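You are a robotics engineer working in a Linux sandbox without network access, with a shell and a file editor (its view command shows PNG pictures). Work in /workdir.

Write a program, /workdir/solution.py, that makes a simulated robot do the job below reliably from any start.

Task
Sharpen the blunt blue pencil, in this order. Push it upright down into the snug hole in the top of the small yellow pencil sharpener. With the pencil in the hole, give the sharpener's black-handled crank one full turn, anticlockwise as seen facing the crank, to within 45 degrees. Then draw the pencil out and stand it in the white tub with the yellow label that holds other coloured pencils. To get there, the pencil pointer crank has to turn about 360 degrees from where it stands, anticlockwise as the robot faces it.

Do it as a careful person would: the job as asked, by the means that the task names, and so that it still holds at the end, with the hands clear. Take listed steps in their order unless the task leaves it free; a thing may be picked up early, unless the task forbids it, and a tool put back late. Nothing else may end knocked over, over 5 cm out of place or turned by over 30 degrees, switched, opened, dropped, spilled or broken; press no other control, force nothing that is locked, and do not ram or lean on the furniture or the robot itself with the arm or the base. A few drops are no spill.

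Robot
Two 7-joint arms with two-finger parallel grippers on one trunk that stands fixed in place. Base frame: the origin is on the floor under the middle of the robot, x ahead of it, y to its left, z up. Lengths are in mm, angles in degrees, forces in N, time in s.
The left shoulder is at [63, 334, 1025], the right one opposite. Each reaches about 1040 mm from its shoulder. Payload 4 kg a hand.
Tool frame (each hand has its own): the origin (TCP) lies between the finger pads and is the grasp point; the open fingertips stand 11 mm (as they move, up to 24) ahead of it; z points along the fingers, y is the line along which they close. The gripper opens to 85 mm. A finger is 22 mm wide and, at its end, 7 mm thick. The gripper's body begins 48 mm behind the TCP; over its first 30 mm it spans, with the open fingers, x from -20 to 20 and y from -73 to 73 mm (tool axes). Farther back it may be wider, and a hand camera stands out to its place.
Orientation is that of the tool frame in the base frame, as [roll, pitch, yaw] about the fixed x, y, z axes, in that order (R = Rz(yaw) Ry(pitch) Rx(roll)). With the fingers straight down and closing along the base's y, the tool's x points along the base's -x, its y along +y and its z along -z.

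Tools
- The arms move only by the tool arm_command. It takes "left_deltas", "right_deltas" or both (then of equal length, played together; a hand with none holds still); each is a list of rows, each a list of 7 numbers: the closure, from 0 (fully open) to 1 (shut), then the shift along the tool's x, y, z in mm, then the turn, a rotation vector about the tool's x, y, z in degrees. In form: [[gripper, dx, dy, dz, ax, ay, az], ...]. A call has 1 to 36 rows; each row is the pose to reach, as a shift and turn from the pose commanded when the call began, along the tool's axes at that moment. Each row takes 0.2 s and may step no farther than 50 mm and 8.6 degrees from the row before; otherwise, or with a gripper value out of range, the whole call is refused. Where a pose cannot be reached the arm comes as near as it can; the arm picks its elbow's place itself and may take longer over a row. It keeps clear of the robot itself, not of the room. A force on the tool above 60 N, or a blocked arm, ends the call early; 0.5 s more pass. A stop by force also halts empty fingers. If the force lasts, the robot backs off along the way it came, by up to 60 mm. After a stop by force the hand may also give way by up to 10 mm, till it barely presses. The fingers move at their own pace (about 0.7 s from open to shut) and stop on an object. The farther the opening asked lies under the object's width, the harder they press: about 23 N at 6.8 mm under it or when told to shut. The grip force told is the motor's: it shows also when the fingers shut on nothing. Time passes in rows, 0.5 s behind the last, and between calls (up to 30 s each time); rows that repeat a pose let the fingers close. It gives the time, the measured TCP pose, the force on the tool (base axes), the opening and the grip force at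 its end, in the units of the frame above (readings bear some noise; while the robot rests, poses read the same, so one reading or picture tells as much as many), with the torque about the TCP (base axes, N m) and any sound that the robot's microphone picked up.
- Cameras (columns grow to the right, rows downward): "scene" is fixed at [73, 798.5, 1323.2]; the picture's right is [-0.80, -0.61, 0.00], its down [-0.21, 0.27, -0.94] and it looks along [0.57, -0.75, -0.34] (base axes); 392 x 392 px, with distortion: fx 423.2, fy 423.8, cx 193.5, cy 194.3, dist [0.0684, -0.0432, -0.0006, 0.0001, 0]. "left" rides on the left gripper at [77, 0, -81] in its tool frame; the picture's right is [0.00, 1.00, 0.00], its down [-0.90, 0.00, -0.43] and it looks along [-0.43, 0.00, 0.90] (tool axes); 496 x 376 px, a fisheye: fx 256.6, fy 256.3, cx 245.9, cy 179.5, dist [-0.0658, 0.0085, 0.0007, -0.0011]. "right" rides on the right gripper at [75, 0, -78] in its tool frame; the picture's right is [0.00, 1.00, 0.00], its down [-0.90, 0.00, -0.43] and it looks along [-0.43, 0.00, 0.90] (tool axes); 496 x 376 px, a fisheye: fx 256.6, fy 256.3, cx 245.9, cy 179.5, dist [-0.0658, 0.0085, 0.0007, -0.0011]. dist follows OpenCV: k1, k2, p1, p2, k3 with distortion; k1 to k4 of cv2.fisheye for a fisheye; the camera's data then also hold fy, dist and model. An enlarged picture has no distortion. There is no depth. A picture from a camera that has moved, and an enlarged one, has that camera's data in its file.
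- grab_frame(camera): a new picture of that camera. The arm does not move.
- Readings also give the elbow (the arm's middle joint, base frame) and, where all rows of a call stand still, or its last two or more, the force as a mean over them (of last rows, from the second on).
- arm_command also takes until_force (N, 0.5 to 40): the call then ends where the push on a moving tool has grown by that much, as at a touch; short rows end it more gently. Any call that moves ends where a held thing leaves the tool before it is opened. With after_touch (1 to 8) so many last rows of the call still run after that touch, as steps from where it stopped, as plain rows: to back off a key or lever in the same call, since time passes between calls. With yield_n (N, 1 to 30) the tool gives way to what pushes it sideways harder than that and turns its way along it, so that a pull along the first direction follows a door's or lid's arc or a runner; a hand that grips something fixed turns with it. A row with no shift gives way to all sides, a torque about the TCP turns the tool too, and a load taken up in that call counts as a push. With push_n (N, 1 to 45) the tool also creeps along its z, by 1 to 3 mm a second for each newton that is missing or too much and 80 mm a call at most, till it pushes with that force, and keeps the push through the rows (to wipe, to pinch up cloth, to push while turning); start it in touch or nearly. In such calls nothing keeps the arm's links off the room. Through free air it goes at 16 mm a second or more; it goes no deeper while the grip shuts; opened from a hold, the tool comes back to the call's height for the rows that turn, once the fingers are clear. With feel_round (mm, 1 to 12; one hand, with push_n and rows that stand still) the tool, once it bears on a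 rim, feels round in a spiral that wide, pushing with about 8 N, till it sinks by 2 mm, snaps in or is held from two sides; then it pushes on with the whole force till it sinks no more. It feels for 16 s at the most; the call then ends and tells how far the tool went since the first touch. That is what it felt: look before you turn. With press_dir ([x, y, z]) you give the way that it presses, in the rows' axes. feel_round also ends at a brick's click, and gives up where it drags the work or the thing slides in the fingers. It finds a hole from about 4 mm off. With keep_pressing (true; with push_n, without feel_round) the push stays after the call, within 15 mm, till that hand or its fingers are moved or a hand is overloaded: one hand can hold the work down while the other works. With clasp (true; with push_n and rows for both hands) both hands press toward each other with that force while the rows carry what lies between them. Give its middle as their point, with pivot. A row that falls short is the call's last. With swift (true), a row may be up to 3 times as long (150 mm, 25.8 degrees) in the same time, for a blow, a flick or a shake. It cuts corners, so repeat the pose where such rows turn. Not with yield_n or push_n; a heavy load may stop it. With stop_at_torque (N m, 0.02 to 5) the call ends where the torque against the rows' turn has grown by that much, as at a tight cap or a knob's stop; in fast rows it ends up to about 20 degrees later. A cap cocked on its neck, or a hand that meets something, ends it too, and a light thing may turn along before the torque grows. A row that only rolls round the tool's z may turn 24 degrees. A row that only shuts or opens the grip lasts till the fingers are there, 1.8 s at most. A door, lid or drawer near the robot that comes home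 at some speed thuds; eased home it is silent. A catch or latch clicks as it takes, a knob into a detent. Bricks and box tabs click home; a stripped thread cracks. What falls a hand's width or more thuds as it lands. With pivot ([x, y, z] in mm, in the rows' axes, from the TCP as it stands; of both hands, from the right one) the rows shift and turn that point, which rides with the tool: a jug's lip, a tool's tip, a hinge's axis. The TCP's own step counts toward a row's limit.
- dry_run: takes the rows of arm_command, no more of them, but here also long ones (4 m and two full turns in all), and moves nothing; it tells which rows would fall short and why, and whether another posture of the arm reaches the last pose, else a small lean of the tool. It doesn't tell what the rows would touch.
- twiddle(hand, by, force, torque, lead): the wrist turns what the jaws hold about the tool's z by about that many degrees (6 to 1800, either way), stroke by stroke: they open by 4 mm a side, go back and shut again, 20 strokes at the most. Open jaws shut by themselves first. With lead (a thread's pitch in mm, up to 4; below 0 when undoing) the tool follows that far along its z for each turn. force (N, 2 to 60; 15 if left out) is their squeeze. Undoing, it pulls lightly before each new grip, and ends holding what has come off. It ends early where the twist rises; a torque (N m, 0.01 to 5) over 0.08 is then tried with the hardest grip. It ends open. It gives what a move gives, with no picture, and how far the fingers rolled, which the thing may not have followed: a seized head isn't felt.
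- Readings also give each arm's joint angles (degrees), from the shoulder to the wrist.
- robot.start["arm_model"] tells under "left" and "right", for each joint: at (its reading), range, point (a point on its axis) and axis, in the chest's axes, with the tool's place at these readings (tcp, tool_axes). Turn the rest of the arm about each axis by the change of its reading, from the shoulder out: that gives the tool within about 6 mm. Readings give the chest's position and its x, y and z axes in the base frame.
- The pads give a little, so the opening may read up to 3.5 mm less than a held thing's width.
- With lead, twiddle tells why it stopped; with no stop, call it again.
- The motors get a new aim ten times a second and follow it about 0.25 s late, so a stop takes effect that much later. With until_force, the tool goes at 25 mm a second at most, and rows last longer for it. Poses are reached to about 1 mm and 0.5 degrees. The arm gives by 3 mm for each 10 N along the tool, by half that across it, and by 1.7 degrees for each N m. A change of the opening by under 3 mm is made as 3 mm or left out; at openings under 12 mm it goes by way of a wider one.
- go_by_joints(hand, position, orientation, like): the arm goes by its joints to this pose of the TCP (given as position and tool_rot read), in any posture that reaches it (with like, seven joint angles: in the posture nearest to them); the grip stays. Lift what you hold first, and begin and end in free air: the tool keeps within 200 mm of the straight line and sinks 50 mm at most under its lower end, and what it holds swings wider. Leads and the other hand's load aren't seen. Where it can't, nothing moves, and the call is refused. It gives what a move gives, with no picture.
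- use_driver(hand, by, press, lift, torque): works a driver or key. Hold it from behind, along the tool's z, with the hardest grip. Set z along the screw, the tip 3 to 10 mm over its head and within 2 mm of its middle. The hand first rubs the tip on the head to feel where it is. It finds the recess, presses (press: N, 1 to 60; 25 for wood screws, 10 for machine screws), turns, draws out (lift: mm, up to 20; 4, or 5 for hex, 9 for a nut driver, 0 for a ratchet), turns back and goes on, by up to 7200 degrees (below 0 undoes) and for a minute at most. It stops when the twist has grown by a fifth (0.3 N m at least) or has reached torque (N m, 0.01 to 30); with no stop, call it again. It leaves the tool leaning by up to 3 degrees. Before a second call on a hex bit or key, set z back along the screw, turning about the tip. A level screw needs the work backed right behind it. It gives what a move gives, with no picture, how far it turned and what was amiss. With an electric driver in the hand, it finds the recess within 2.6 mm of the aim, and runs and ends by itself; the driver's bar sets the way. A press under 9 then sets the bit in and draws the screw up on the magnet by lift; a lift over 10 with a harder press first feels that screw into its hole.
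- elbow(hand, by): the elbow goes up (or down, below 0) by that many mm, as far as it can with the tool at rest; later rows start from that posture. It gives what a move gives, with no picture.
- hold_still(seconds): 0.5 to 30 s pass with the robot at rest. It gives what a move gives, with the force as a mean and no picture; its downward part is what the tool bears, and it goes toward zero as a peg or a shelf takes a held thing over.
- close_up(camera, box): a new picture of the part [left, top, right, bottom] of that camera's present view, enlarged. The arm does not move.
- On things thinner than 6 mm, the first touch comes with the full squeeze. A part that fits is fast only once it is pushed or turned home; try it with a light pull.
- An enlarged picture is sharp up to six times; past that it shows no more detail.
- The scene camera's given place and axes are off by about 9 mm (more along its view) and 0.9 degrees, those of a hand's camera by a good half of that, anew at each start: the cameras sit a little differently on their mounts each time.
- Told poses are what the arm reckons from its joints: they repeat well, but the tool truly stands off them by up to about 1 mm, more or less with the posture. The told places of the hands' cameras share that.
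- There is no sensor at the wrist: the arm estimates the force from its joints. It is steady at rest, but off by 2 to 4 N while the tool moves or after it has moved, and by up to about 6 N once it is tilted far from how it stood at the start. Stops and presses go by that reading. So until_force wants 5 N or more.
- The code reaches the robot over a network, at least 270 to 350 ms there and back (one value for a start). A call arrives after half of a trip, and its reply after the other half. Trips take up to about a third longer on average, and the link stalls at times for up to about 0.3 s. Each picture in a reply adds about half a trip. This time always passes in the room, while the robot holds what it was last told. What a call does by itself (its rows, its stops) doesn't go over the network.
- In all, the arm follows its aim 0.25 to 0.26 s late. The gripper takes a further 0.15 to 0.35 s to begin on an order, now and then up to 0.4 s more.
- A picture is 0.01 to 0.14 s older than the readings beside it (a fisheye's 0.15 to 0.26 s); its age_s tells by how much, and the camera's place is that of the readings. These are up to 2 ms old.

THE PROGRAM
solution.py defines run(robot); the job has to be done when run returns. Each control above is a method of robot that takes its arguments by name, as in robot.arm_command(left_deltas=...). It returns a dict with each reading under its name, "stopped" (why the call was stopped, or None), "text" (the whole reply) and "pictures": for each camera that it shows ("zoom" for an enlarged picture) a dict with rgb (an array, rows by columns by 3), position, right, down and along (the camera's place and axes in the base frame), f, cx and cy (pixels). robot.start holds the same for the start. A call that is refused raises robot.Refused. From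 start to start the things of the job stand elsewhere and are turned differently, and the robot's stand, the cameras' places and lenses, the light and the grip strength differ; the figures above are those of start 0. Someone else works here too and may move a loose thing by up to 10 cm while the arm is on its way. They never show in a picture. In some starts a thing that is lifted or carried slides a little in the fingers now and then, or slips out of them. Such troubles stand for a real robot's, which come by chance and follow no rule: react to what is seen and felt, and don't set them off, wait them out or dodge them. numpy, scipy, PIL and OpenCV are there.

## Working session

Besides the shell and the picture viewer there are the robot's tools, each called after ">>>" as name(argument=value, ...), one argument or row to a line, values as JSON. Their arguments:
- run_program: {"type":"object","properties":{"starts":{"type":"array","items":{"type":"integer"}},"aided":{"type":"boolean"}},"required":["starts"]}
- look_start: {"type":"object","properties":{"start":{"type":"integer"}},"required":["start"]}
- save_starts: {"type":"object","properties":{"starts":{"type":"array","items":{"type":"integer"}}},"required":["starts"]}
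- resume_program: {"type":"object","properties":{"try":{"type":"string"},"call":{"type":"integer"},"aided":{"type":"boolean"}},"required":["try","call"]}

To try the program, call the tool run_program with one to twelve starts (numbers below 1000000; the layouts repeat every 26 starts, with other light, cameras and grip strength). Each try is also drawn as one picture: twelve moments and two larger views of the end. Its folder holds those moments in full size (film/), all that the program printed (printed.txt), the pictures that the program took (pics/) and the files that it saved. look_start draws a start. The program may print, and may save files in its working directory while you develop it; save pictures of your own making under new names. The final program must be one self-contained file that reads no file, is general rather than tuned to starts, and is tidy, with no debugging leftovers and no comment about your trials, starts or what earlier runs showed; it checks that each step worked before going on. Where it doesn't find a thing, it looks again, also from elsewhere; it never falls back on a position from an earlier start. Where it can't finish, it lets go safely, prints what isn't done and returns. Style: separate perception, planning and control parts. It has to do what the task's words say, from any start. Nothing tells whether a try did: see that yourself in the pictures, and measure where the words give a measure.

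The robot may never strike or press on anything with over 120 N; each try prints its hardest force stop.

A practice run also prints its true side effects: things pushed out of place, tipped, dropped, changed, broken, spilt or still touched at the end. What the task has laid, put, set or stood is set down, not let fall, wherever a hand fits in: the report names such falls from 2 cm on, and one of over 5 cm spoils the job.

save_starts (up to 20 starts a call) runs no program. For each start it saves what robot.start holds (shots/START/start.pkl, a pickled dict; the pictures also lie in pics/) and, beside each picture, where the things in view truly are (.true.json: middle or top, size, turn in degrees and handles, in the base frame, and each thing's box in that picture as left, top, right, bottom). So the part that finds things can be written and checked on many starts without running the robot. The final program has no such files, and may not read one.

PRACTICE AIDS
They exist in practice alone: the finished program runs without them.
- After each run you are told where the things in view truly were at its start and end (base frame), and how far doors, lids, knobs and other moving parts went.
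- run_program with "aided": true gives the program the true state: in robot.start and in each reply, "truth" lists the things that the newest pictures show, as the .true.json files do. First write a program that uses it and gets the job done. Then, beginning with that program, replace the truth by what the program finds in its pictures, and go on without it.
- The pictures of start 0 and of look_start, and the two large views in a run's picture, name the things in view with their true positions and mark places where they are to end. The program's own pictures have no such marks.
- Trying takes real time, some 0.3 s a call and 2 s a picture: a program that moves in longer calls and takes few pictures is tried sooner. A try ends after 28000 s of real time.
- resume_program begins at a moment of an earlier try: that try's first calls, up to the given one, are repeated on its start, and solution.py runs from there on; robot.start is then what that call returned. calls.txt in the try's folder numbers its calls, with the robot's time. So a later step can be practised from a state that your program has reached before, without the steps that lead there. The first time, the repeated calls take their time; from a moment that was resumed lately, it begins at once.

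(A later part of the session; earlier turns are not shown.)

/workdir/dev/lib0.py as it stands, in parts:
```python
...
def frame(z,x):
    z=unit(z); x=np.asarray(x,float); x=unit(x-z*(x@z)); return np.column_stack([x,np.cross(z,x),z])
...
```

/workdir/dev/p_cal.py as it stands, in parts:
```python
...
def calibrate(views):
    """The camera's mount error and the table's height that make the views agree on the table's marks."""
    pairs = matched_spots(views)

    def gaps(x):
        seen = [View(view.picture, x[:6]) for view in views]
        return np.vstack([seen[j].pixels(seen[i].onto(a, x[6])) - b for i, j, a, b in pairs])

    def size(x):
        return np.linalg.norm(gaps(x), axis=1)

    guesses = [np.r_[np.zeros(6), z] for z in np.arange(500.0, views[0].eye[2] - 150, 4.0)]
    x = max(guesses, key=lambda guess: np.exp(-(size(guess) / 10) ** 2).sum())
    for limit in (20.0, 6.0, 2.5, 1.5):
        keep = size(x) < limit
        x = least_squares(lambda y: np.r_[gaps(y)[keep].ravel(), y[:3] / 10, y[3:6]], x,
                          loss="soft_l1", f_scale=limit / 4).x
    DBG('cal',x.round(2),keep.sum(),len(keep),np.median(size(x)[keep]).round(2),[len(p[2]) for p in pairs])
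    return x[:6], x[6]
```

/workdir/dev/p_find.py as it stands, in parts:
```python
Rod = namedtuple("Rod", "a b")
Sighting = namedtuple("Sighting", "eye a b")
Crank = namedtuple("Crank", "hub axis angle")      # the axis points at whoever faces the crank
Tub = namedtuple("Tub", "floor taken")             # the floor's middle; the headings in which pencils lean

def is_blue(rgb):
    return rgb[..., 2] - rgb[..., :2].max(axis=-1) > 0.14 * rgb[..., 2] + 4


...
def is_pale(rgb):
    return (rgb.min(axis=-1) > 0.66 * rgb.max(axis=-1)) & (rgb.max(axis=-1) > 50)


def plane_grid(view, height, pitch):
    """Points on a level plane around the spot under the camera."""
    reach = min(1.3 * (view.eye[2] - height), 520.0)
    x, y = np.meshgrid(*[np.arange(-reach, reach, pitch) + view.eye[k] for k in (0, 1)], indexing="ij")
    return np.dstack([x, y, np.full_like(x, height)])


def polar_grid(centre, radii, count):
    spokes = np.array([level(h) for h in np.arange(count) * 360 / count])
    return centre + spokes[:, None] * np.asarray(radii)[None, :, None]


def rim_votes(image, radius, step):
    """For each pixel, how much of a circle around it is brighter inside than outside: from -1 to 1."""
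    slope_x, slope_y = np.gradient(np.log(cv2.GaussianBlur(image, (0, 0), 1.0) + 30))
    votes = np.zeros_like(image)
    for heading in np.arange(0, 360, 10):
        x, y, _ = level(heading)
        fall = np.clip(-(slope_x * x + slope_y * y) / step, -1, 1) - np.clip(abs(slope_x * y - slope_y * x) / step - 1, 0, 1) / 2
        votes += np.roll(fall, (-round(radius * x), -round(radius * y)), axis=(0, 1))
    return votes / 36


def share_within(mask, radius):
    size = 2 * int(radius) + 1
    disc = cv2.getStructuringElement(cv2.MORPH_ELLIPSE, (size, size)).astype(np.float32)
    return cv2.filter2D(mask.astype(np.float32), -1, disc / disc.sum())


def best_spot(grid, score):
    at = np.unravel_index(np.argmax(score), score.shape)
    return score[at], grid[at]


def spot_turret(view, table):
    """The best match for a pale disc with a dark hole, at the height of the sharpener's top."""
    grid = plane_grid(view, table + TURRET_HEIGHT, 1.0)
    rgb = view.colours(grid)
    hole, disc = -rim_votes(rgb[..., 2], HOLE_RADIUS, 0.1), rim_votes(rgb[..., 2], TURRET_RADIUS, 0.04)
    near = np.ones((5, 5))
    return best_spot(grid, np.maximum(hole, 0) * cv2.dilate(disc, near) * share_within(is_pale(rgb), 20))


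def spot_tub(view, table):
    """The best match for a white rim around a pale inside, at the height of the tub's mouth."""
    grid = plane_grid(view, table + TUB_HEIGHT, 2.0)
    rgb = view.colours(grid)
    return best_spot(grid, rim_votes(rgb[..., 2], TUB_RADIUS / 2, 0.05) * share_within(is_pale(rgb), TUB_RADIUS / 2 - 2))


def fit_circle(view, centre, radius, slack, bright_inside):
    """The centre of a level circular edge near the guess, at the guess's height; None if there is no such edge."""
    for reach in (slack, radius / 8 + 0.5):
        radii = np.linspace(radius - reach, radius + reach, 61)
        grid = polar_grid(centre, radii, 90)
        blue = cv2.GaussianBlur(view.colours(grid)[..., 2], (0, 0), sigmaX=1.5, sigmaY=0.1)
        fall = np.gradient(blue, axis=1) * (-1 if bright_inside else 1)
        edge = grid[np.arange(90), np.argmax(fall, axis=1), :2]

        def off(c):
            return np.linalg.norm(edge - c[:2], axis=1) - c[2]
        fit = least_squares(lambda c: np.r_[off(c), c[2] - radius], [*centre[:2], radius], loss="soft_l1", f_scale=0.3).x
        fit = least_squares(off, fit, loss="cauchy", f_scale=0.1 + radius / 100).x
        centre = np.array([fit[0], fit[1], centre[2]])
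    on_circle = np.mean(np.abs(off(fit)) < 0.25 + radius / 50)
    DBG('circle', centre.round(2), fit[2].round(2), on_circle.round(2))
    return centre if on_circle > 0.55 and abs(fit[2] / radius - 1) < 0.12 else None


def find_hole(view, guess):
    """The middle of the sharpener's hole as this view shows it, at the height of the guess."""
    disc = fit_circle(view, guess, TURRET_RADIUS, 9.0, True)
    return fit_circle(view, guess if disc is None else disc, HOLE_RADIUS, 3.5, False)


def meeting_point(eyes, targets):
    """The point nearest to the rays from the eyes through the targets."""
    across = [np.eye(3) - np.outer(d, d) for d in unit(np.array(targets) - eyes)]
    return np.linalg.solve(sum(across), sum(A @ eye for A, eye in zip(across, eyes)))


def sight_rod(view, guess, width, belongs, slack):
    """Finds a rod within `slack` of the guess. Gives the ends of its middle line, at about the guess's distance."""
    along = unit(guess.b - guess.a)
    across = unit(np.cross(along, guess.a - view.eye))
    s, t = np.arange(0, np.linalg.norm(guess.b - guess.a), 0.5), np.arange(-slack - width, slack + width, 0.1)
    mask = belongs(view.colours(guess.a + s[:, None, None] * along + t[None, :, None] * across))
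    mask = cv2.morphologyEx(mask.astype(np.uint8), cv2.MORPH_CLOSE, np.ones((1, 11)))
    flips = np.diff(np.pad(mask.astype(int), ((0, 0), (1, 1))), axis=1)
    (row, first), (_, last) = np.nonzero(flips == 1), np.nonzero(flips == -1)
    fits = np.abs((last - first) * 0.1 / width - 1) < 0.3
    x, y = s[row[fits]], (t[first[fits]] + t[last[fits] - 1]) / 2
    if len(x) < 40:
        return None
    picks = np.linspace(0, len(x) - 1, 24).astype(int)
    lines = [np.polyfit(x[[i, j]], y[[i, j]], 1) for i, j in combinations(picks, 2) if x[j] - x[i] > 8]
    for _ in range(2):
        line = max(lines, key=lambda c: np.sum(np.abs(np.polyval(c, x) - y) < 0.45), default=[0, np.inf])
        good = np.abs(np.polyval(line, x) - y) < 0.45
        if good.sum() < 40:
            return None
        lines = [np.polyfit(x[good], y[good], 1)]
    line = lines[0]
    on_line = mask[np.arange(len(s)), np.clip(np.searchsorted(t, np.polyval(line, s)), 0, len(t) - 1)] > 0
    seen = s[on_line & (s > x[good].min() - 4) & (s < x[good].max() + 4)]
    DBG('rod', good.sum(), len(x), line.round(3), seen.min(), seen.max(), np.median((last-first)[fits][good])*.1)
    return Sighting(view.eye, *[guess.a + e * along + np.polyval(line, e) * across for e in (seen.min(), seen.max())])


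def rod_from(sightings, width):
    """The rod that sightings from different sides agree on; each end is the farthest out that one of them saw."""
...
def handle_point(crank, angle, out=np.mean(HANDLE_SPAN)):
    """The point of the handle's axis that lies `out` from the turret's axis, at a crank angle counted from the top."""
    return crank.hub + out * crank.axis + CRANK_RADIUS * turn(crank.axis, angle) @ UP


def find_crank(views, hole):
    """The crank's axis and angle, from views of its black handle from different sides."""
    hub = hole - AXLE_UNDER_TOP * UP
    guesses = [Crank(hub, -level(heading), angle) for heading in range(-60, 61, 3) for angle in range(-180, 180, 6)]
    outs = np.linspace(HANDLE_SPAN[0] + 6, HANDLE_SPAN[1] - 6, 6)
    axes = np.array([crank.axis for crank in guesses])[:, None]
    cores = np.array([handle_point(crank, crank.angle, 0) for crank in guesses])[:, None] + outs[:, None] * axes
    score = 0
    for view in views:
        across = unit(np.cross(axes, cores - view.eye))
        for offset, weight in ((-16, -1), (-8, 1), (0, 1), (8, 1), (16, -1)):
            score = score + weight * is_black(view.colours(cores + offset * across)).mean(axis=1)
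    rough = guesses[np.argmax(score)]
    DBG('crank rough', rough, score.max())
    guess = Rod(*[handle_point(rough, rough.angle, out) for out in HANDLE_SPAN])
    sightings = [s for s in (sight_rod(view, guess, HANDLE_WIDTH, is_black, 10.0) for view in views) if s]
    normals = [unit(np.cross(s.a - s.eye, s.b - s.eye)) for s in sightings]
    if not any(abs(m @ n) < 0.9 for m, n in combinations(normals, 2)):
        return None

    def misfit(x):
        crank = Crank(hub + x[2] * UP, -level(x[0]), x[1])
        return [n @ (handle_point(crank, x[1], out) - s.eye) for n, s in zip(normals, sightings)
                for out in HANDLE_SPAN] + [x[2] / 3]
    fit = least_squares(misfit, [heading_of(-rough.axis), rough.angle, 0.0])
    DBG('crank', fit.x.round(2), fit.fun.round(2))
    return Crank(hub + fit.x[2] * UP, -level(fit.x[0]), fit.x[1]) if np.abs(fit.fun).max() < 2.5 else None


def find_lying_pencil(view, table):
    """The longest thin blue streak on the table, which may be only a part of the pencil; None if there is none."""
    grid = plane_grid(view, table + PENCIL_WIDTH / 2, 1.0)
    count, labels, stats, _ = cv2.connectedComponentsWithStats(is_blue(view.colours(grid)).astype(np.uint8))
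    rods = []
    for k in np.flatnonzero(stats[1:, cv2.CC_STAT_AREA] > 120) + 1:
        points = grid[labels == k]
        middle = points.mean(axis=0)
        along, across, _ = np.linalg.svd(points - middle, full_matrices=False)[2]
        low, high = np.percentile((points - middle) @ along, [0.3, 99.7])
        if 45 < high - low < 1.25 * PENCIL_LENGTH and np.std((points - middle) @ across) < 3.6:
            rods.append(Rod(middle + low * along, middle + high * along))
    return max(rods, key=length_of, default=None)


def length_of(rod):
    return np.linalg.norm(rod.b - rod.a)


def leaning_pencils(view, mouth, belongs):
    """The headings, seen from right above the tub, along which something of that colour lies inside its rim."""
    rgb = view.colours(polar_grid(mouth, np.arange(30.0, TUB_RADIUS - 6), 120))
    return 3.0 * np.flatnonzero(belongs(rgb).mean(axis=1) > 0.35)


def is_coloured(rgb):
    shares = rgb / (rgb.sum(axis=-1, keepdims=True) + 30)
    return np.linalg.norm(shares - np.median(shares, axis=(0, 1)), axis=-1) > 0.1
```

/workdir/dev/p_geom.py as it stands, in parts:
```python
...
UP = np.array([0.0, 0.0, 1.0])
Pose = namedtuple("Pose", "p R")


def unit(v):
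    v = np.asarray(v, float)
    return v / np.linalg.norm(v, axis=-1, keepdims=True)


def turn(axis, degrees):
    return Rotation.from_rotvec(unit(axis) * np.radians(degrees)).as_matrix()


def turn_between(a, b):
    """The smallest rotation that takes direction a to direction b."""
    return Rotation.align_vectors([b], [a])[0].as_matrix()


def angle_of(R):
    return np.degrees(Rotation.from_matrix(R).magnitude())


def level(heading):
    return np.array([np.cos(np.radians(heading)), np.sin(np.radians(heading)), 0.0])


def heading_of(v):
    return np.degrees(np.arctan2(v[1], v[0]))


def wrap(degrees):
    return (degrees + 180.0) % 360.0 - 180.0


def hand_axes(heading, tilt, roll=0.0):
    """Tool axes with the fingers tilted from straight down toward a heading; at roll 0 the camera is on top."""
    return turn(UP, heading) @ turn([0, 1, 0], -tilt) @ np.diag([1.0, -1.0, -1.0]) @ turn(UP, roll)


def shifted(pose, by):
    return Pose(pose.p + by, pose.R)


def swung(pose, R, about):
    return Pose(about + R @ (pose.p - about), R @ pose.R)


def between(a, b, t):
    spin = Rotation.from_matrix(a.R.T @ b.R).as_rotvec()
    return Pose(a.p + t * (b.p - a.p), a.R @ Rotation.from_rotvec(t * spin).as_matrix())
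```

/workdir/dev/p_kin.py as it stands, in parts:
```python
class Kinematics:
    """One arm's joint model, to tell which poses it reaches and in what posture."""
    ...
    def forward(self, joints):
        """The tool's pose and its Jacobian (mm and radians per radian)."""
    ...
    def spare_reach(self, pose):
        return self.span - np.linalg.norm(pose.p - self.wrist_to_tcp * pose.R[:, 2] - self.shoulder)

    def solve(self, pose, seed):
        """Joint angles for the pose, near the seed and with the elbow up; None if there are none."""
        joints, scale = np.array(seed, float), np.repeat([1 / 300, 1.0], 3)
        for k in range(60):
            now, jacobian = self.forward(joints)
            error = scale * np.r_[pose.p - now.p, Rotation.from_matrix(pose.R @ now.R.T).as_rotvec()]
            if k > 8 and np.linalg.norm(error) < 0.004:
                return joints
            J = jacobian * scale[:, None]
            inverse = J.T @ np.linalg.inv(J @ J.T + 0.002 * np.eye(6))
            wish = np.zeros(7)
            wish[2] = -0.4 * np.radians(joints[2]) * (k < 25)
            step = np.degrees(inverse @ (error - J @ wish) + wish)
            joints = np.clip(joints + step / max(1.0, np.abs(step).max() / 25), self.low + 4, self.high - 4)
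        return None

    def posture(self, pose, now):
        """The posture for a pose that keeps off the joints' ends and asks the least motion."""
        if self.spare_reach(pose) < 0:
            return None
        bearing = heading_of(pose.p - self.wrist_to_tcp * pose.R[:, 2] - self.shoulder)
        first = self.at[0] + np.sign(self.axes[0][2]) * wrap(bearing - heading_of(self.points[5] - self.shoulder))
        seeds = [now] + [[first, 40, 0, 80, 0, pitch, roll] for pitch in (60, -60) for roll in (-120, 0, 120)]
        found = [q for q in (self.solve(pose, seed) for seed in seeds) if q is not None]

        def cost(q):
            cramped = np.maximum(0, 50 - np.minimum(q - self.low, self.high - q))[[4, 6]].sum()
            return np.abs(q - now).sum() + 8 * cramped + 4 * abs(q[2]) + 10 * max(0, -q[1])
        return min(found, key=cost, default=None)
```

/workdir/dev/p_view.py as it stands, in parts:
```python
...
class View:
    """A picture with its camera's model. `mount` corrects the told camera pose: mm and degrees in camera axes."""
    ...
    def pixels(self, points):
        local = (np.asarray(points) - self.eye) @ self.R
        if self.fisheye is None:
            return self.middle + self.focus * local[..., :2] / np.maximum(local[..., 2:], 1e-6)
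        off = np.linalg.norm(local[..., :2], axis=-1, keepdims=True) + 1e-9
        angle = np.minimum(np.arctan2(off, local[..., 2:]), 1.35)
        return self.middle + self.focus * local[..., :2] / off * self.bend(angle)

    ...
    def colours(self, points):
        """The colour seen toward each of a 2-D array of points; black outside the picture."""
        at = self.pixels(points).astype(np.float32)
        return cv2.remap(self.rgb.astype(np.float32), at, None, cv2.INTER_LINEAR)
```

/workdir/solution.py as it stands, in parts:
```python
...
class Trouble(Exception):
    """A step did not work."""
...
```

View /workdir/runs/006_start0/film.png

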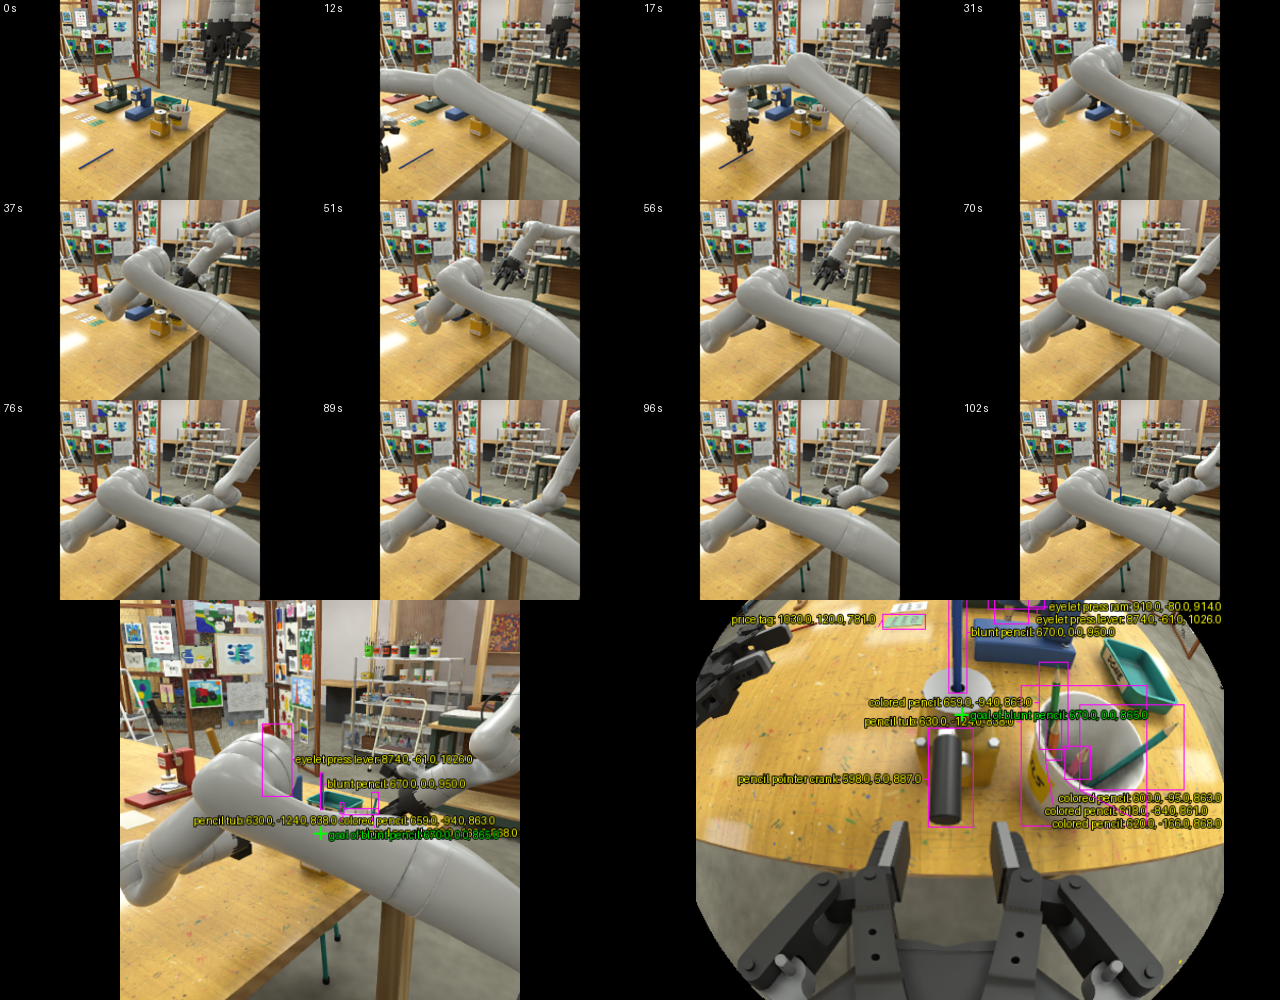

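```bash
cd /workdir/dev; cat > p_const.py <<'E'
"""Sharpen the blue pencil in the crank sharpener and stand it in the pencil tub.

One hand picks the pencil up and lowers it into the hole while the other hand's camera guides it. The right hand then
turns the crank, takes the pencil by its top and leans it on the tub's rim where no other pencil does.
Lengths are in mm and angles in degrees, in the robot's base frame.
"""
from collections import namedtuple
from itertools import combinations, product

import cv2
import numpy as np
from scipy.optimize import least_squares
from scipy.spatial.transform import Rotation

# The things' own sizes.
PENCIL_LENGTH, PENCIL_WIDTH = 170.0, 7.5
TURRET_HEIGHT, TURRET_RADIUS, HOLE_RADIUS, HOLE_DEPTH = 125.0, 30.0, 6.3, 40.0
BODY_HEIGHT, BODY_RADIUS = 92.0, 55.0
CRANK_RADIUS, AXLE_UNDER_TOP = 45.0, 50.0
HANDLE_WIDTH, HANDLE_SPAN = 21.0, (62.0, 118.0)    # the span is counted from the turret's axis
TUB_HEIGHT, TUB_RADIUS, TUB_WALL, TUB_FLOOR = 115.0, 57.0, 5.0, 4.0

# The hand.
MAX_ROWS, FULL_OPENING = 36, 85.0
FINGERTIP = 24.0                                   # ahead of the TCP, with the fingers nearly shut
PINCH = 21.3                                       # ahead of the TCP, the axis of a pencil picked off the table


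E
python3 - <<'E'
s=open('p_find.py').read()
old=s[s.index('def rim_votes'):s.index('def share_within')]
new='''def seen_at(image, offset):
    """For each pixel, the image's value that far from it."""
    shift = np.array([[1, 0, -offset[1]], [0, 1, -offset[0]]])
    return cv2.warpAffine(image, shift, image.shape[::-1])


def rim_votes(image, radius, step):
    """For each pixel, how much of a circle around it is brighter inside than outside: from -1 to 1."""
    slope_x, slope_y = np.gradient(np.log(cv2.GaussianBlur(image, (0, 0), 1.0) + 30) / step)
    votes = []
    for x, y, _ in map(level, range(0, 360, 10)):
        fall = np.clip(-slope_x * x - slope_y * y, -1, 1) - np.clip(abs(slope_x * y - slope_y * x) - 1, 0, 1) / 2
        votes.append(seen_at(fall, (radius * x, radius * y)))
    return np.mean(votes, axis=0)


def ring_votes(rgb, radius, gap):
    """For each pixel, how much of a circle around it is a white line, brighter than what lies to both sides."""
    blue, pale = np.log(cv2.GaussianBlur(rgb[..., 2], (0, 0), 0.7) + 30), is_pale(rgb).astype(np.float32)
    votes = []
    for spoke in map(level, range(0, 360, 8)):
        inside, on, outside = (seen_at(blue, r * spoke) for r in (radius - gap, radius, radius + gap))
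        votes.append(np.clip((on - np.maximum(inside, outside)) / 0.06, -0.5, 1) * seen_at(pale, radius * spoke))
    return np.mean(votes, axis=0)


'''
s=s.replace(old,new)
old=s[s.index('def best_spot'):s.index('def fit_circle')]
new='''def spot_turret(view, table):
    """The best match for a pale disc with a dark hole, at the height of the sharpener's top."""
    grid = plane_grid(view, table + TURRET_HEIGHT, 1.0)
    rgb = view.colours(grid)
    hole, disc = -rim_votes(rgb[..., 2], HOLE_RADIUS, 0.1), rim_votes(rgb[..., 2], TURRET_RADIUS, 0.04)
    score = np.maximum(hole, 0) * cv2.dilate(disc, np.ones((5, 5))) * share_within(is_pale(rgb), 20)
    return Spot(score.max() / 0.5, grid.reshape(-1, 3)[score.argmax()])


def spot_tub(view, table):
    """The best match for a white rim around a pale inside, at the height of the tub's mouth."""
    pitch = 1.5
    grid = plane_grid(view, table + TUB_HEIGHT, pitch)
    rgb = view.colours(grid)
    radius = (TUB_RADIUS - TUB_WALL / 2) / pitch
    score = ring_votes(rgb, radius, 6 / pitch) * share_within(is_pale(rgb), 0.9 * radius)
    return Spot(score.max() / 0.25, grid.reshape(-1, 3)[score.argmax()])


'''
s=s.replace(old,new)
s=s.replace('''Rod = namedtuple("Rod", "a b")
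''','''Spot = namedtuple("Spot", "score at")              # a score from 1 on is a find
''').replace('''Tub = namedtuple("Tub", "floor taken")             # the floor's middle; the headings in which pencils lean''',
'''Tub = namedtuple("Tub", "mouth taken blue")        # with the headings in which pencils lean, and blue ones''')
s=s.replace("    DBG('circle', centre.round(2), fit[2].round(2), on_circle.round(2))\n","    DBG('circle', centre, fit[2], on_circle)  # DBG\n")
s=s.replace("np.median((last-first)[fits][good])*.1)\n","np.median((last-first)[fits][good])*.1)  # DBG\n")
s=s.replace("    DBG('crank rough', rough, score.max())\n","    DBG('crank rough', rough.angle, score.max())  # DBG\n")
old=s[s.index('    def misfit(x):'):]
new='''    def misfit(x):
        crank = Crank(hub, -level(x[0]), x[1])
        return [n @ (handle_point(crank, x[1], out) - s.eye) for n, s in zip(normals, sightings) for out in HANDLE_SPAN]
    fit = least_squares(misfit, [heading_of(-rough.axis), rough.angle], loss="soft_l1")
    DBG('crank', fit.x, fit.fun)  # DBG
    return Crank(hub, -level(fit.x[0]), fit.x[1]) if np.abs(fit.fun).max() < 4 else None


def find_lying_pencil(view, table):
    """A thin blue streak of the pencil's length on the table; None if there is none."""
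    grid = plane_grid(view, table + PENCIL_WIDTH / 2, 1.0)
    _, labels, stats, _ = cv2.connectedComponentsWithStats(is_blue(view.colours(grid)).astype(np.uint8))
    for k in np.flatnonzero(stats[1:, cv2.CC_STAT_AREA] > 300) + 1:
        points = grid[labels == k]
        middle = points.mean(axis=0)
        along, across, _ = np.linalg.svd(points - middle, full_matrices=False)[2]
        low, high = np.percentile((points - middle) @ along, [0.3, 99.7])
        if abs((high - low) / PENCIL_LENGTH - 1) < 0.15 and np.std((points - middle) @ across) < 3.6:
            middle = middle + (low + high) / 2 * along
            return Rod(middle - PENCIL_LENGTH / 2 * along, middle + PENCIL_LENGTH / 2 * along)
    return None


def find_tub(view, guess):
    """The tub's mouth and the pencils in it, from right above; None if that is no tub with pencils."""
    mouth = fit_circle(view, guess, TUB_RADIUS, 8.0, True)
    if mouth is None:
        return None
    rgb = view.colours(polar_grid(mouth, np.arange(30.0, TUB_RADIUS - 7), 120))
    taken, blue = (3.0 * np.flatnonzero(mask.mean(axis=1) > 0.35) for mask in (is_coloured(rgb), is_blue(rgb)))
    DBG('tub', mouth, taken, blue)  # DBG
    return Tub(mouth, taken, blue) if 0 < len(taken) < 70 else None


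def anchored(view, hole):
    """The view, shifted so that it shows the sharpener's hole just where that is known to be."""
    seen = find_hole(view, hole)
    if seen is None:
        return None
    view.eye = view.eye + hole - seen
    return view


'''
s=s.replace(old,new)
s=s.replace('''def plane_grid''','''def is_coloured(rgb):
    """Whether a colour stands out from the picture's usual one."""
    shares = rgb / (rgb.sum(axis=-1, keepdims=True) + 1)
    return (np.linalg.norm(shares - np.median(shares, axis=(0, 1)), axis=-1) > 0.1) & (rgb.max(axis=-1) > 35)


def plane_grid''',1)
s=s.replace('''    return fit_circle(view, guess if disc is None else disc, HOLE_RADIUS, 3.5, False)''','''    hole = fit_circle(view, guess if disc is None else disc, HOLE_RADIUS, 3.5, False)
    return hole if disc is None else disc''')
s=s.replace('''    disc = fit_circle(view, guess, TURRET_RADIUS, 9.0, True)
    hole = fit_circle(view, guess if disc is None else disc, HOLE_RADIUS, 3.5, False)
    return hole if disc is None else disc''','''    disc = fit_circle(view, guess, TURRET_RADIUS, 9.0, True)
    return fit_circle(view, guess, HOLE_RADIUS, 4.5, False) if disc is None else disc''')
open('p_find.py','w').write(s)
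s=open('p_geom.py').read()
s=s.replace('''Pose = namedtuple("Pose", "p R")
''','''Pose = namedtuple("Pose", "p R")
Rod = namedtuple("Rod", "a b")
''')
s=s.replace('''def swung(pose''','''def backed(pose, by):
    return shifted(pose, -by * pose.R[:, 2])


def swung(pose''')
s=s.rstrip()+'''


def in_tool(rod, pose):
    return Rod(*[pose.R.T @ (end - pose.p) for end in rod])


def in_room(rod, pose):
    return Rod(*[pose.p + pose.R @ end for end in rod])


'''
open('p_geom.py','w').write(s)
s=open('p_cal.py').read()
s=s.replace("[len(p[2]) for p in pairs])\n","[len(p[2]) for p in pairs])  # DBG\n")
open('p_cal.py','w').write(s)
s=open('p_kin.py').read()
s='# ---------------------------------------------------------------- planning\n\n'+s
s=s.replace('''    def solve(self''','''    def suits(self, pose):
        """Whether the arm is neither stretched out nor folded up."""
        return 8 < self.spare_reach(pose) < 0.54 * self.span

    def drawn_in(self, pose):
        """The pose, moved level toward the shoulder until it is in reach."""
        for _ in range(100):
            if self.spare_reach(pose) > 15:
                break
            pose = shifted(pose, -3 * level(self.bearing(pose.p)))
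        return pose

    def bearing(self, point):
        return heading_of(point - self.shoulder)

    def solve(self''')
s=s.replace('''        bearing = heading_of(pose.p - self.wrist_to_tcp * pose.R[:, 2] - self.shoulder)
        first = self.at[0] + np.sign(self.axes[0][2]) * wrap(bearing - heading_of(self.points[5] - self.shoulder))
''','''        swing = wrap(self.bearing(backed(pose, self.wrist_to_tcp).p) - self.bearing(self.points[5]))
        first = self.at[0] + np.sign(self.axes[0][2]) * swing
''')
open('p_kin.py','w').write(s)
E
cat > p_plan.py <<'E'
Solid = namedtuple("Solid", "a b radius")          # a cylinder with flat ends


class Scene:
    """What is known of the things on the table."""

    def __init__(self):
        self.table = self.hole = self.crank = self.tub = None
        self.standing = None                       # the pencil, while it stands in the hole

    def solids(self, but=()):
        found = {}
        if self.hole is not None:
            foot = self.hole - TURRET_HEIGHT * UP
            found["sharpener"] = [Solid(foot, self.hole, TURRET_RADIUS),
                                  Solid(foot, foot + BODY_HEIGHT * UP, BODY_RADIUS)]
        if self.crank:
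            ends = [handle_point(self.crank, self.crank.angle, out) for out in HANDLE_SPAN]
            found["handle"] = [Solid(*ends, HANDLE_WIDTH / 2)]
        if self.standing:
            found["pencil"] = [Solid(*self.standing, PENCIL_WIDTH / 2)]
        if self.tub:
            mouth = self.tub.mouth
            found["tub"] = [Solid(mouth - TUB_HEIGHT * UP, mouth, TUB_RADIUS)]
            found["tub"] += [Solid(mouth + 48 * level(h), mouth + 62 * level(h) + 60 * UP, 3) for h in self.tub.taken]
        return [solid for name, solids in found.items() if name not in but for solid in solids]

    def clearance(self, poses, width, but=()):
        """The least distance of the hand at these poses from the things and, unless left out, from the table."""
        outline = hand_outline(width)
        points = np.vstack([pose.p + outline @ pose.R.T for pose in poses])
        least = 100.0 if "table" in but or self.table is None else min(100.0, points[:, 2].min() - self.table)
        for a, b, radius in self.solids(but):
            length, along = np.linalg.norm(b - a), unit(b - a)
            station = (points - a) @ along
            aside = np.sqrt(np.maximum(((points - a) ** 2).sum(axis=1) - station ** 2, 0)) - radius
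            beyond = abs(station - length / 2) - length / 2
            gaps = np.hypot(np.maximum(aside, 0), np.maximum(beyond, 0)) + np.minimum(np.maximum(aside, beyond), 0)
            least = min(least, gaps.min())
        return least


def hand_outline(width):
    """Points on the outside of the fingers, the hand and its camera, in tool axes."""
    half, knuckle = width / 2, max(width / 2 + 30, 58)
    stations = [FINGERTIP, -13, -30, -48, -78, -90, -250]
    sizes = [(11, half + 7), (11, half + 10), (14, half + 28), (20, knuckle), (22, knuckle), (42, 45), (42, 42)]
    points = list(product((50, 75, 100), (-25, 0, 25), (-62, -85, -110)))
    for z in [*np.arange(FINGERTIP, -100, -8), *range(-110, -250, -20)]:
        x, y = (np.interp(-z, -np.array(stations), size) for size in zip(*sizes))
        points += product((-x, 0, x), np.linspace(-y, y, 7) if z < -30 else (-y, -half, half, y), [z])
    return np.array(points)


def cheapest(options, what):
    """The plan with the least cost, of (cost, plan) pairs."""
    if not options:
        raise Trouble(f"no clear way was found {what}")
    DBG('plan', what, len(options), min(o[0] for o in options))  # DBG
    return min(options, key=lambda option: option[0])[1]


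def survey_poses(arm):
    """High poses over this arm's side of the table, with the camera turned differently in each."""
    side = arm.outward
    return [Pose(np.array([x, side * y, z], float), hand_axes(side * heading, tilt, side * roll))
            for x, y, z, heading, tilt, roll in ((540, 260, 1080, 0, 0, 180), (580, 240, 1080, 0, 15, 90),
                                                 (620, 340, 1040, -45, 45, 0), (620, 220, 1060, 0, 25, 0))]


def search_poses(arm):
    """Poses that show this arm's side of the table from above, part by part."""
    side = arm.outward
    return [Pose(np.array([x, side * y, 1130.0]), hand_axes(side * heading, 32))
            for x, y, heading in ((560, 330, 0), (560, 130, -20), (500, -20, -35), (560, 520, 15), (700, 330, 0))]


def rest_pose(arm):
    return Pose(np.array([520.0, arm.outward * 380, 1130.0]), hand_axes(0, 25))


def plan_view(arm, scene, target, heading, elevation, distance):
    """A pose from which the camera looks at the target about as asked."""
    dip = np.degrees(np.arcsin(-arm.camera.R[0, 2]))
    for aside, steeper, farther in sorted(product((0, 8, -8, 16, -16), (0, 6, 12, -6, -12), (0, 30, 60)),
                                          key=lambda c: abs(c[0]) + abs(c[1]) + c[2] / 5):
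        R = hand_axes(heading + aside, 90 - elevation - steeper + dip)
        pose = Pose(target - R @ ((distance + farther) * arm.camera.R[:, 2] + arm.camera.p), R)
        if arm.model.suits(pose) and scene.clearance([pose], FULL_OPENING) > 30:
            return pose
    raise Trouble("no place was found to look from")


def plan_pick(arms, scene, rod):
    """The arm and pose to pinch the lying pencil, with the camera toward the end that is to be on top."""
    options = []
    for arm, (tip, top), grip, lean in product(arms, (rod, rod[::-1]), (105, 85, 125, 145), range(-15, 16, 3)):
        along = unit(top - tip)
        R = turn(along, lean) @ hand_axes(heading_of(along), 0)
        pose = backed(Pose(tip + grip * along, R), PINCH)
        if not arm.model.suits(backed(pose, 12)):
            continue
        room = scene.clearance([pose, backed(pose, 60)], 22, but=["table"])
        far_end = np.linalg.norm(tip - scene.hole) > np.linalg.norm(top - scene.hole)
        if room > 1:
            cost = 3 * abs(lean) + abs(grip - 105) / 10 + 20 * far_end + 30 * (arm.side == "right") - 3 * min(room, 12)
            options.append((cost, (arm, pose)))
    return cheapest(options, "to pick up the pencil")


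def upright_at(foot, held, R):
    """The pose, turned as little as may be from R, that holds the pencil upright with its lower end at the foot."""
    R = turn_between(R @ unit(held.b - held.a), UP) @ R
    return Pose(foot - R @ held.a, R)


def plan_insertion(arm, scene, held):
    """The tool axes with which a level hand brings the pencil down into the hole."""
    options = []
    for heading in range(30, 101, 8):
        poses = [upright_at(scene.hole + rise * UP, held, hand_axes(-arm.outward * heading, 90))
                 for rise in (30, -HOLE_DEPTH)]
        poses.append(backed(poses[-1], 70))
        room = scene.clearance(poses, 30)
        if room > 4 and all(map(arm.model.suits, poses)):
            options.append((abs(heading - 62) / 4 - min(room, 20), poses[0].R))
    return cheapest(options, "to put the pencil in the hole")


def plan_cranking(arms, scene, sweep):
    """The arm and the poses that carry the handle round by the sweep; the handle turns between the fingers."""
    crank, options = scene.crank, []
    angles = crank.angle + np.linspace(0, sweep, int(abs(sweep) / 5) + 2)
    for arm, tilt, roll, out in product(arms, (50, 40), (0, 20, -20, 40, -40), (90, 102)):
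        R = turn(crank.axis, roll) @ hand_axes(heading_of(-crank.axis), tilt)
        poses = [backed(Pose(handle_point(crank, angle, out), R), 6) for angle in angles]
        if not all(map(arm.model.suits, poses + [backed(poses[0], 60)])):
            continue
        room = min(scene.clearance(poses[::3], HANDLE_WIDTH, but=["handle", "table"]),
                   scene.clearance(poses[::3], HANDLE_WIDTH, but=["handle", "tub"]) + 8)
        DBG('crank option', arm.side, tilt, roll, out, room) if 0 else 0  # DBG
        if room > 9:
            cost = (50 - tilt) / 10 + abs(roll) / 10 + (out - 90) / 10 + 4 * (arm.side == "left") - min(room, 16)
            options.append((cost, (arm, poses)))
    return cheapest(options, "to turn the crank")


def plan_top_grip(arm, rod):
    """The pose that takes the standing pencil just under its top, from aslant above."""
    along = unit(rod.b - rod.a)
    R = turn_between(UP, along) @ hand_axes(arm.model.bearing(rod.b), 30)
    return backed(Pose(rod.b - 15 * along, R), 9)


def plan_standing(arm, scene, held):
    """The upright pose with the pencil's foot on the tub's floor, and the turn that leans it toward free rim."""
    tub, options = scene.tub, []
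    floor, bearing = tub.mouth - (TUB_HEIGHT - TUB_FLOOR) * UP, arm.model.bearing(tub.mouth)
    for heading, aside in product(range(0, 360, 6), (0, 35, -35, 70, -70)):
        free = np.abs(wrap(tub.taken - heading)).min()
        if free < 30:
            continue
        foot, lean = floor - 8 * level(heading), turn(level(heading + 90), 22)
        upright = upright_at(foot, held, hand_axes(bearing + aside, 30))
        leaning = swung(upright, lean, foot)
        poses = [upright, between(upright, leaning, 0.5), leaning, backed(leaning, 50)]
        if not all(map(arm.model.suits, poses + [shifted(upright, 190 * UP)])):
            continue
        room = scene.clearance(poses, 22)
        if room > 3:
            away = max(0, abs(wrap(heading - bearing - 180)) - 60)
            options.append((away / 4 + abs(aside) / 15 - min(free, 55) / 2 - 2 * min(room, 12), (upright, lean)))
    return cheapest(options, "to stand the pencil in the tub")


def routes(model, start, joints, goal, posture):
    """Ways from one pose to another, with the hand turning as its joints would: straight, in arcs, by the joints."""
    shares = np.linspace(0, 1, 13)[1:-1]
    by_joints = [model.forward(joints + t * (posture - joints))[0] for t in shares]
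    for rise in (0, 60, 130):
        yield [model.drawn_in(Pose(between(start, goal, t).p + rise * np.sin(np.pi * t) ** 0.5 * UP, pose.R))
               for t, pose in zip(shares, by_joints)] + [goal]
    yield by_joints + [goal]


def eased(poses, pace):
    """Rows along the poses that start and end gently, at most `pace` mm apart."""
    lengths = [max(np.linalg.norm(b.p - a.p) / pace, angle_of(a.R.T @ b.R) / min(8.0, pace / 3), 1e-6)
               for a, b in zip(poses, poses[1:])]
    marks = np.r_[0, np.cumsum(lengths)]
    count = int(np.ceil(marks[-1])) + 3
    speed = np.minimum(np.minimum(np.arange(1, count + 1), np.arange(count, 0, -1)), 4)
    rows = []
    for s in np.cumsum(speed) / speed.sum() * marks[-1]:
        k = min(np.searchsorted(marks, s), len(lengths)) - 1
        rows.append(between(poses[k], poses[k + 1], (s - marks[k]) / lengths[k]))
    return rows + [poses[-1]]


E
cat > p_ctl.py <<'E'
# ---------------------------------------------------------------- control

class Arm:
    """Motion, grip and camera of one hand."""

    def __init__(self, robot, side, scene):
        self.robot, self.side, self.scene = robot, side, scene
        self.outward = 1.0 if side == "left" else -1.0
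        self.model = Kinematics(robot.start, side)
        self.reading = robot.start
        self.aim = self.pose
        self.closure = 0.0
        self.mount = np.zeros(6)
        self.lens = robot.start["pictures"][side]
        told = View(self.lens)
        self.camera = Pose(self.aim.R.T @ (told.eye - self.aim.p), self.aim.R.T @ told.R)

    @property
    def pose(self):
        R = Rotation.from_euler("xyz", self.reading[self.side + "_tool_rot"], degrees=True).as_matrix()
        return Pose(np.array(self.reading[self.side + "_position"], float), R)

    @property
    def width(self):
        return self.reading[self.side + "_width"]

    @property
    def joints(self):
        return np.array(self.reading[self.side + "_joint angles"], float)

    def grips(self, width):
        return self.closure == 1 and abs(self.width - width) < 3.5

    def rows(self, poses):
        rows = []
        for pose in poses:
            spin = Rotation.from_matrix(self.aim.R.T @ pose.R).as_rotvec(degrees=True)
            rows.append([float(x) for x in (self.closure, *(self.aim.R.T @ (pose.p - self.aim.p)), *spin)])
        return {self.side + "_deltas": rows}

    def settle(self):
        self.reading = self.robot.hold_still(seconds=0.5)
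        self.aim = self.pose

    def follow(self, poses, **options):
        """Plays the poses as rows. True if the hand got to the last one."""
        for first in range(0, len(poses), MAX_ROWS):
            part = poses[first:first + MAX_ROWS]
            self.reading = self.robot.arm_command(**self.rows(part), **options)
            self.aim = part[-1]
            if self.reading["stopped"] or "short" in self.reading["text"]:
                DBG('stop', self.side, self.reading["stopped"] or self.reading["text"][:300], self.pose.p, self.reading[self.side + '_contact_force'])  # DBG
                self.settle()
                return False
        return True

    def can_follow(self, poses):
        text = self.robot.dry_run(**self.rows(poses))["text"]
        DBG('dry', self.side, text[:300], self.joints) if "fall short" in text else 0  # DBG
        return "fall short" not in text

    def move(self, *poses, pace=35.0):
        if not self.follow(eased([self.aim, *poses], pace)):
            raise Trouble(f"the {self.side} hand was stopped on its way")
        if np.linalg.norm(self.pose.p - self.aim.p) > 2.5:
            DBG('rebase', self.pose.p - self.aim.p)  # DBG
            self.settle()

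    def touch(self, direction, distance, force=6.0, step=2.0):
        """Creeps along the direction until the hand meets something. True if it did."""
        steps = np.linspace(0, distance, int(distance / step) + 2)[1:]
        return not self.follow([shifted(self.aim, s * direction) for s in steps], until_force=force)

    def travel(self, goal, then=(), pace=35.0):
        """A long move through free air, into a posture from which the arm can go on through the poses `then`."""
        joints = self.joints
        posture = self.model.posture(goal, joints)
        if posture is None:
            raise Trouble(f"the {self.side} hand cannot reach a pose")
        needed = min(25.0, self.scene.clearance([self.aim, goal], self.width) - 5)
        ways = list(routes(self.model, self.aim, joints, goal, posture))
        for way in ways:
            if self.scene.clearance(way, self.width) >= needed and self.can_follow([*way, *then]):
                return self.move(*way, pace=pace)
        if self.scene.clearance(ways[-1], self.width) < needed:
            raise Trouble(f"the {self.side} hand has no clear way")
        self.go_by_joints(goal, posture)

    def go_by_joints(self, goal, posture):
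        DBG('JOINTS', self.side, self.joints, posture)  # DBG
        self.robot.go_by_joints(hand=self.side, position=goal.p.tolist(), like=posture.tolist(),
                                orientation=Rotation.from_matrix(goal.R).as_euler("xyz", degrees=True).tolist())
        self.settle()

    def park(self):
        """Goes out of the other arm's way and brings the elbow back up."""
        self.travel(rest_pose(self))
        if abs(self.joints[2]) > 25:
            self.go_by_joints(self.aim, self.model.posture(self.aim, self.joints))

    def open_to(self, width):
        self.closure = 1.0 - width / FULL_OPENING
        self.follow([self.aim])
        if width > 0:
            self.follow([self.aim])

    def look(self):
        return View(self.robot.grab_frame(camera=self.side)["pictures"][self.side], self.mount)

    def look_closely(self, target, radius):
        """An enlarged view of what lies within the radius of the target."""
        pose = self.pose
        axes = dict(zip(("right", "down", "along"), (pose.R @ self.camera.R).T))
        view = View({**self.lens, **axes, "position": pose.p + pose.R @ self.camera.p}, self.mount)
        half = np.clip(view.focus[0] * radius / np.linalg.norm(target - view.eye), 36, 150)
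        middle = np.clip(view.pixels(target), half, np.array(view.rgb.shape[1::-1]) - 1 - half)
        box = [int(round(x)) for x in (*(middle - half), *(middle + half))]
        return View(self.robot.close_up(camera=self.side, box=box)["pictures"]["zoom"], self.mount)

    def face(self, target, heading, elevation, distance, pace=35.0):
        self.travel(plan_view(self, self.scene, target, heading, elevation, distance), pace=pace)


E
python3 - <<'E'
s=open('p_const.py').read()
s+='''class Trouble(Exception):
    """A step did not work."""


'''
open('p_const.py','w').write(s)
E
cat > p_job.py <<'E'
Hold = namedtuple("Hold", "arm pencil taken_at")   # the pencil in tool axes; the pose at which it was taken


class Job:
    """The steps of the job. Each one checks its outcome and raises Trouble if that is not as meant."""

    def __init__(self, robot):
        self.scene = Scene()
        self.left, self.right = self.arms = [Arm(robot, side, self.scene) for side in ("left", "right")]
        self.hold = None
        self.lying = None                          # where the pencil was last seen on the table
        self.turned = 0.0                          # by the crank, with the pencil in the hole
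        self.tub_before = None                     # the tub as it was before the pencil came near it
        self.done = False

    @property
    def sharpened(self):
        return abs(self.turned - 360) < 20

    def other(self, arm):
        return self.left if arm is self.right else self.right

    def carry_on(self):
        """Looks how things stand and does what is left of the job."""
        if self.scene.table is None:
            self.survey()
        self.inspect_tub()
        if self.pencil_is_in_tub():
            self.done = True
            return
        self.inspect_sharpener()
        if not self.scene.standing:
            self.pick_up()
            self.insert()
            self.inspect_sharpener()
        if self.scene.standing and not self.sharpened:
            self.inspect_tub()
            self.turn_crank()
            self.inspect_sharpener()
        if not self.scene.standing:
            raise Trouble("the pencil does not stand in the hole")
        if not self.sharpened:
            raise Trouble(f"the crank has turned by {self.turned:.0f} degrees")
        self.draw_out()
        self.stand_in_tub()
        self.inspect_tub()
        if not self.pencil_is_in_tub():
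            raise Trouble("the pencil is not seen in the tub")
        self.done = True

    # ------------------------------------------------------------ looking

    def survey(self):
        """Calibrates both cameras on the table's marks and finds the things roughly."""
        views, heights = [], []
        for arm in self.arms:
            seen = []
            for pose in survey_poses(arm):
                arm.travel(pose)
                seen.append(arm.look())
            arm.mount, height = calibrate(seen)
            views += [View(view.picture, arm.mount) for view in seen]
            heights.append(height)
            arm.park()
        if np.ptp(heights) > 10:
            raise Trouble("the cameras disagree on the table's height")
        table = np.mean(heights)
        spots = [max((spot(view, table) for view in views), key=lambda s: s.score) for spot in (spot_turret, spot_tub)]
        DBG('spots', spots)  # DBG
        self.scene.table = table
        self.scene.hole, mouth = (spot.at if spot.score >= 1 else None for spot in spots)
        self.scene.tub = None if mouth is None else Tub(mouth, np.arange(0, 360, 20), None)
        self.lying = next(filter(None, (find_lying_pencil(view, table) for view in views)), None)

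    def search(self, find, what, arms):
        """Looks over the table part by part until `find` gives something."""
        for arm in arms:
            self.other(arm).park()
            for pose in search_poses(arm):
                arm.travel(pose)
                found = find(arm.look(), self.scene.table)
                if found is not None:
                    return found
        raise Trouble(f"{what} was not found")

    def inspect_tub(self):
        """Brings the right camera straight above the tub, following it if it has moved."""
        arm, scene = self.right, self.scene

        def spotted(view, table):
            spot = spot_tub(view, table)
            DBG('tub spot', spot)  # DBG
            return spot.at if spot.score >= 1 else None
        mouth = scene.tub.mouth if scene.tub else None
        for _ in range(4):
            if mouth is None:
                mouth = self.search(spotted, "the tub", [arm])
            arm.face(mouth, arm.model.bearing(mouth), 86, 350, pace=20.0 if self.hold else 35.0)
            expected, mouth = mouth, spotted(arm.look(), scene.table)
            if mouth is not None and np.linalg.norm(mouth - expected) < 15:
                tub = find_tub(arm.look_closely(mouth, 85), mouth)
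                if tub:
                    scene.tub = tub
                    TRUTH('tub', tub.mouth)  # DBG
                    return
                mouth = None
        raise Trouble("the tub was not made out")

    def pencil_is_in_tub(self):
        if self.tub_before is None:
            return False
        DBG('blue', self.tub_before.blue, self.scene.tub.blue)  # DBG
        return len(self.scene.tub.blue) > len(self.tub_before.blue)

    def inspect_sharpener(self):
        """Sights the hole, the crank and the pencil, if that stands in the hole, from three sides."""
        arm, scene = self.right, self.scene

        def spotted(view, table):
            spot = spot_turret(view, table)
            return spot.at if spot.score >= 1 else None
        if scene.hole is None:
            scene.hole = self.search(spotted, "the sharpener", [arm, self.left])
            self.left.park()
        near, tall = [], []
        for heading, elevation, distance in ((20, 84, 340), (100, 48, 310), (46, 58, 310)):
            arm.face(scene.hole, heading, elevation, distance)
            near.append(arm.look_closely(scene.hole - [35, 0, 25], 105))
            tall.append(arm.look_closely(scene.hole + 60 * UP, 110) if elevation < 70 else None)
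        holes = [(view.eye, find_hole(view, scene.hole)) for view in near]
        holes = [(eye, hole) for eye, hole in holes if hole is not None]
        if len(holes) < 2:
            if not scene.crank:
                scene.hole = None
            raise Trouble("the sharpener's hole was not made out")
        if not scene.crank:
            scene.hole = meeting_point(*map(np.array, zip(*holes)))
        TRUTH('hole', scene.hole)  # DBG
        crank = find_crank(near, scene.hole)
        if crank is None:
            raise Trouble("the crank was not made out")
        if scene.crank:
            self.turned += wrap(crank.angle - scene.crank.angle)
        scene.crank = crank
        TRUTH('crank', crank.angle, self.turned)  # DBG
        guess = Rod(scene.hole + 4 * UP, scene.hole + PENCIL_LENGTH * UP)
        sightings = [sight_rod(view, guess, PENCIL_WIDTH, is_blue, 25.0) for view in tall if view]
        rod = rod_from(sightings, PENCIL_WIDTH) if all(sightings) else None
        TRUTH('standing', rod)  # DBG
        scene.standing = rod if rod and np.linalg.norm(rod.a - scene.hole) < 25 else None

    def sight_held_pencil(self, watcher, headings):
        """The pencil that hangs over the hole, measured against the hole by the other hand's camera."""
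        scene, (arm, pencil, _) = self.scene, self.hold
        expected = in_room(pencil, arm.pose)
        along = unit(expected.b - expected.a)
        guess = Rod(expected.a - 25 * along, expected.a + (abs(pencil.a[0]) - 25) * along)
        sightings = []
        for heading, elevation in headings:
            watcher.face(scene.hole, -watcher.outward * heading, elevation, 300)
            view = anchored(watcher.look_closely(scene.hole + 35 * UP, 75), scene.hole)
            sightings.append(view and sight_rod(view, guess, PENCIL_WIDTH, is_blue, 25.0))
        if not all(sightings):
            raise Trouble("the pencil was not made out over the hole")
        tip, above = rod_from(sightings, PENCIL_WIDTH)
        TRUTH('held', tip - scene.hole, unit(above - tip), tip - expected.a)  # DBG
        return Rod(tip, tip + PENCIL_LENGTH * unit(above - tip))

    # ------------------------------------------------------------ handling

    def check_hold(self):
        if not self.hold.arm.grips(PENCIL_WIDTH):
            raise Trouble("the pencil slipped out of the fingers")

    def pick_up(self):
        scene, rod, self.lying = self.scene, self.lying, None
        for _ in range(5):
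            rod = rod or self.search(find_lying_pencil, "the pencil", self.arms)
            arm, pose = plan_pick(self.arms, scene, rod)
            DBG('pick', arm.side, pose.p, pose.R[:, 2])  # DBG
            if np.linalg.norm(self.other(arm).aim.p - pose.p) < 330:
                self.other(arm).park()
            above = arm.model.drawn_in(shifted(pose, 110 * UP))
            if scene.clearance([above], FULL_OPENING) > 10:
                arm.open_to(FULL_OPENING)
            arm.travel(above, then=[backed(pose, 12), pose])
            expected, rod = rod, find_lying_pencil(arm.look(), scene.table)
            TRUTH('lying', rod)  # DBG
            if rod and np.linalg.norm(rod.a + rod.b - expected.a - expected.b) / 2 < 12:
                break
        else:
            raise Trouble("the pencil was not made out on the table")
        _, pose = plan_pick([arm], scene, rod)
        if angle_of(pose.R.T @ above.R) > 20:
            arm.travel(arm.model.drawn_in(shifted(pose, 110 * UP)), then=[backed(pose, 12), pose])
        arm.open_to(22)
        arm.move(arm.model.drawn_in(backed(pose, 50)), backed(pose, 12), pace=20.0)
        if not arm.touch(pose.R[:, 2], 22, step=1.5):
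            raise Trouble("the fingers did not meet the table")
        DBG('touch', arm.pose.p, pose.p)  # DBG
        arm.move(backed(arm.aim, 0.8 - 7 * np.linalg.norm(pose.R[:2, 2])))
        arm.open_to(0)
        DBG('width', arm.width)  # DBG
        if not arm.grips(PENCIL_WIDTH):
            raise Trouble("the fingers missed the pencil")
        pose = arm.pose
        stub = in_room(Rod(np.array([14, 0, PINCH]), np.array([130, 0, PINCH])), pose)
        seen = sight_rod(arm.look(), stub, PENCIL_WIDTH, is_blue, 8.0)
        top = in_tool(Rod(seen.a, seen.b), pose).b[0] if seen else max(end[0] for end in in_tool(rod, pose))
        DBG('top', top, in_tool(rod, pose))  # DBG
        self.hold = Hold(arm, Rod(np.array([top - PENCIL_LENGTH, 0, PINCH]), np.array([top, 0, PINCH])), pose)
        if top > PENCIL_LENGTH - 75:
            raise Trouble("the pencil is held too near its tip")
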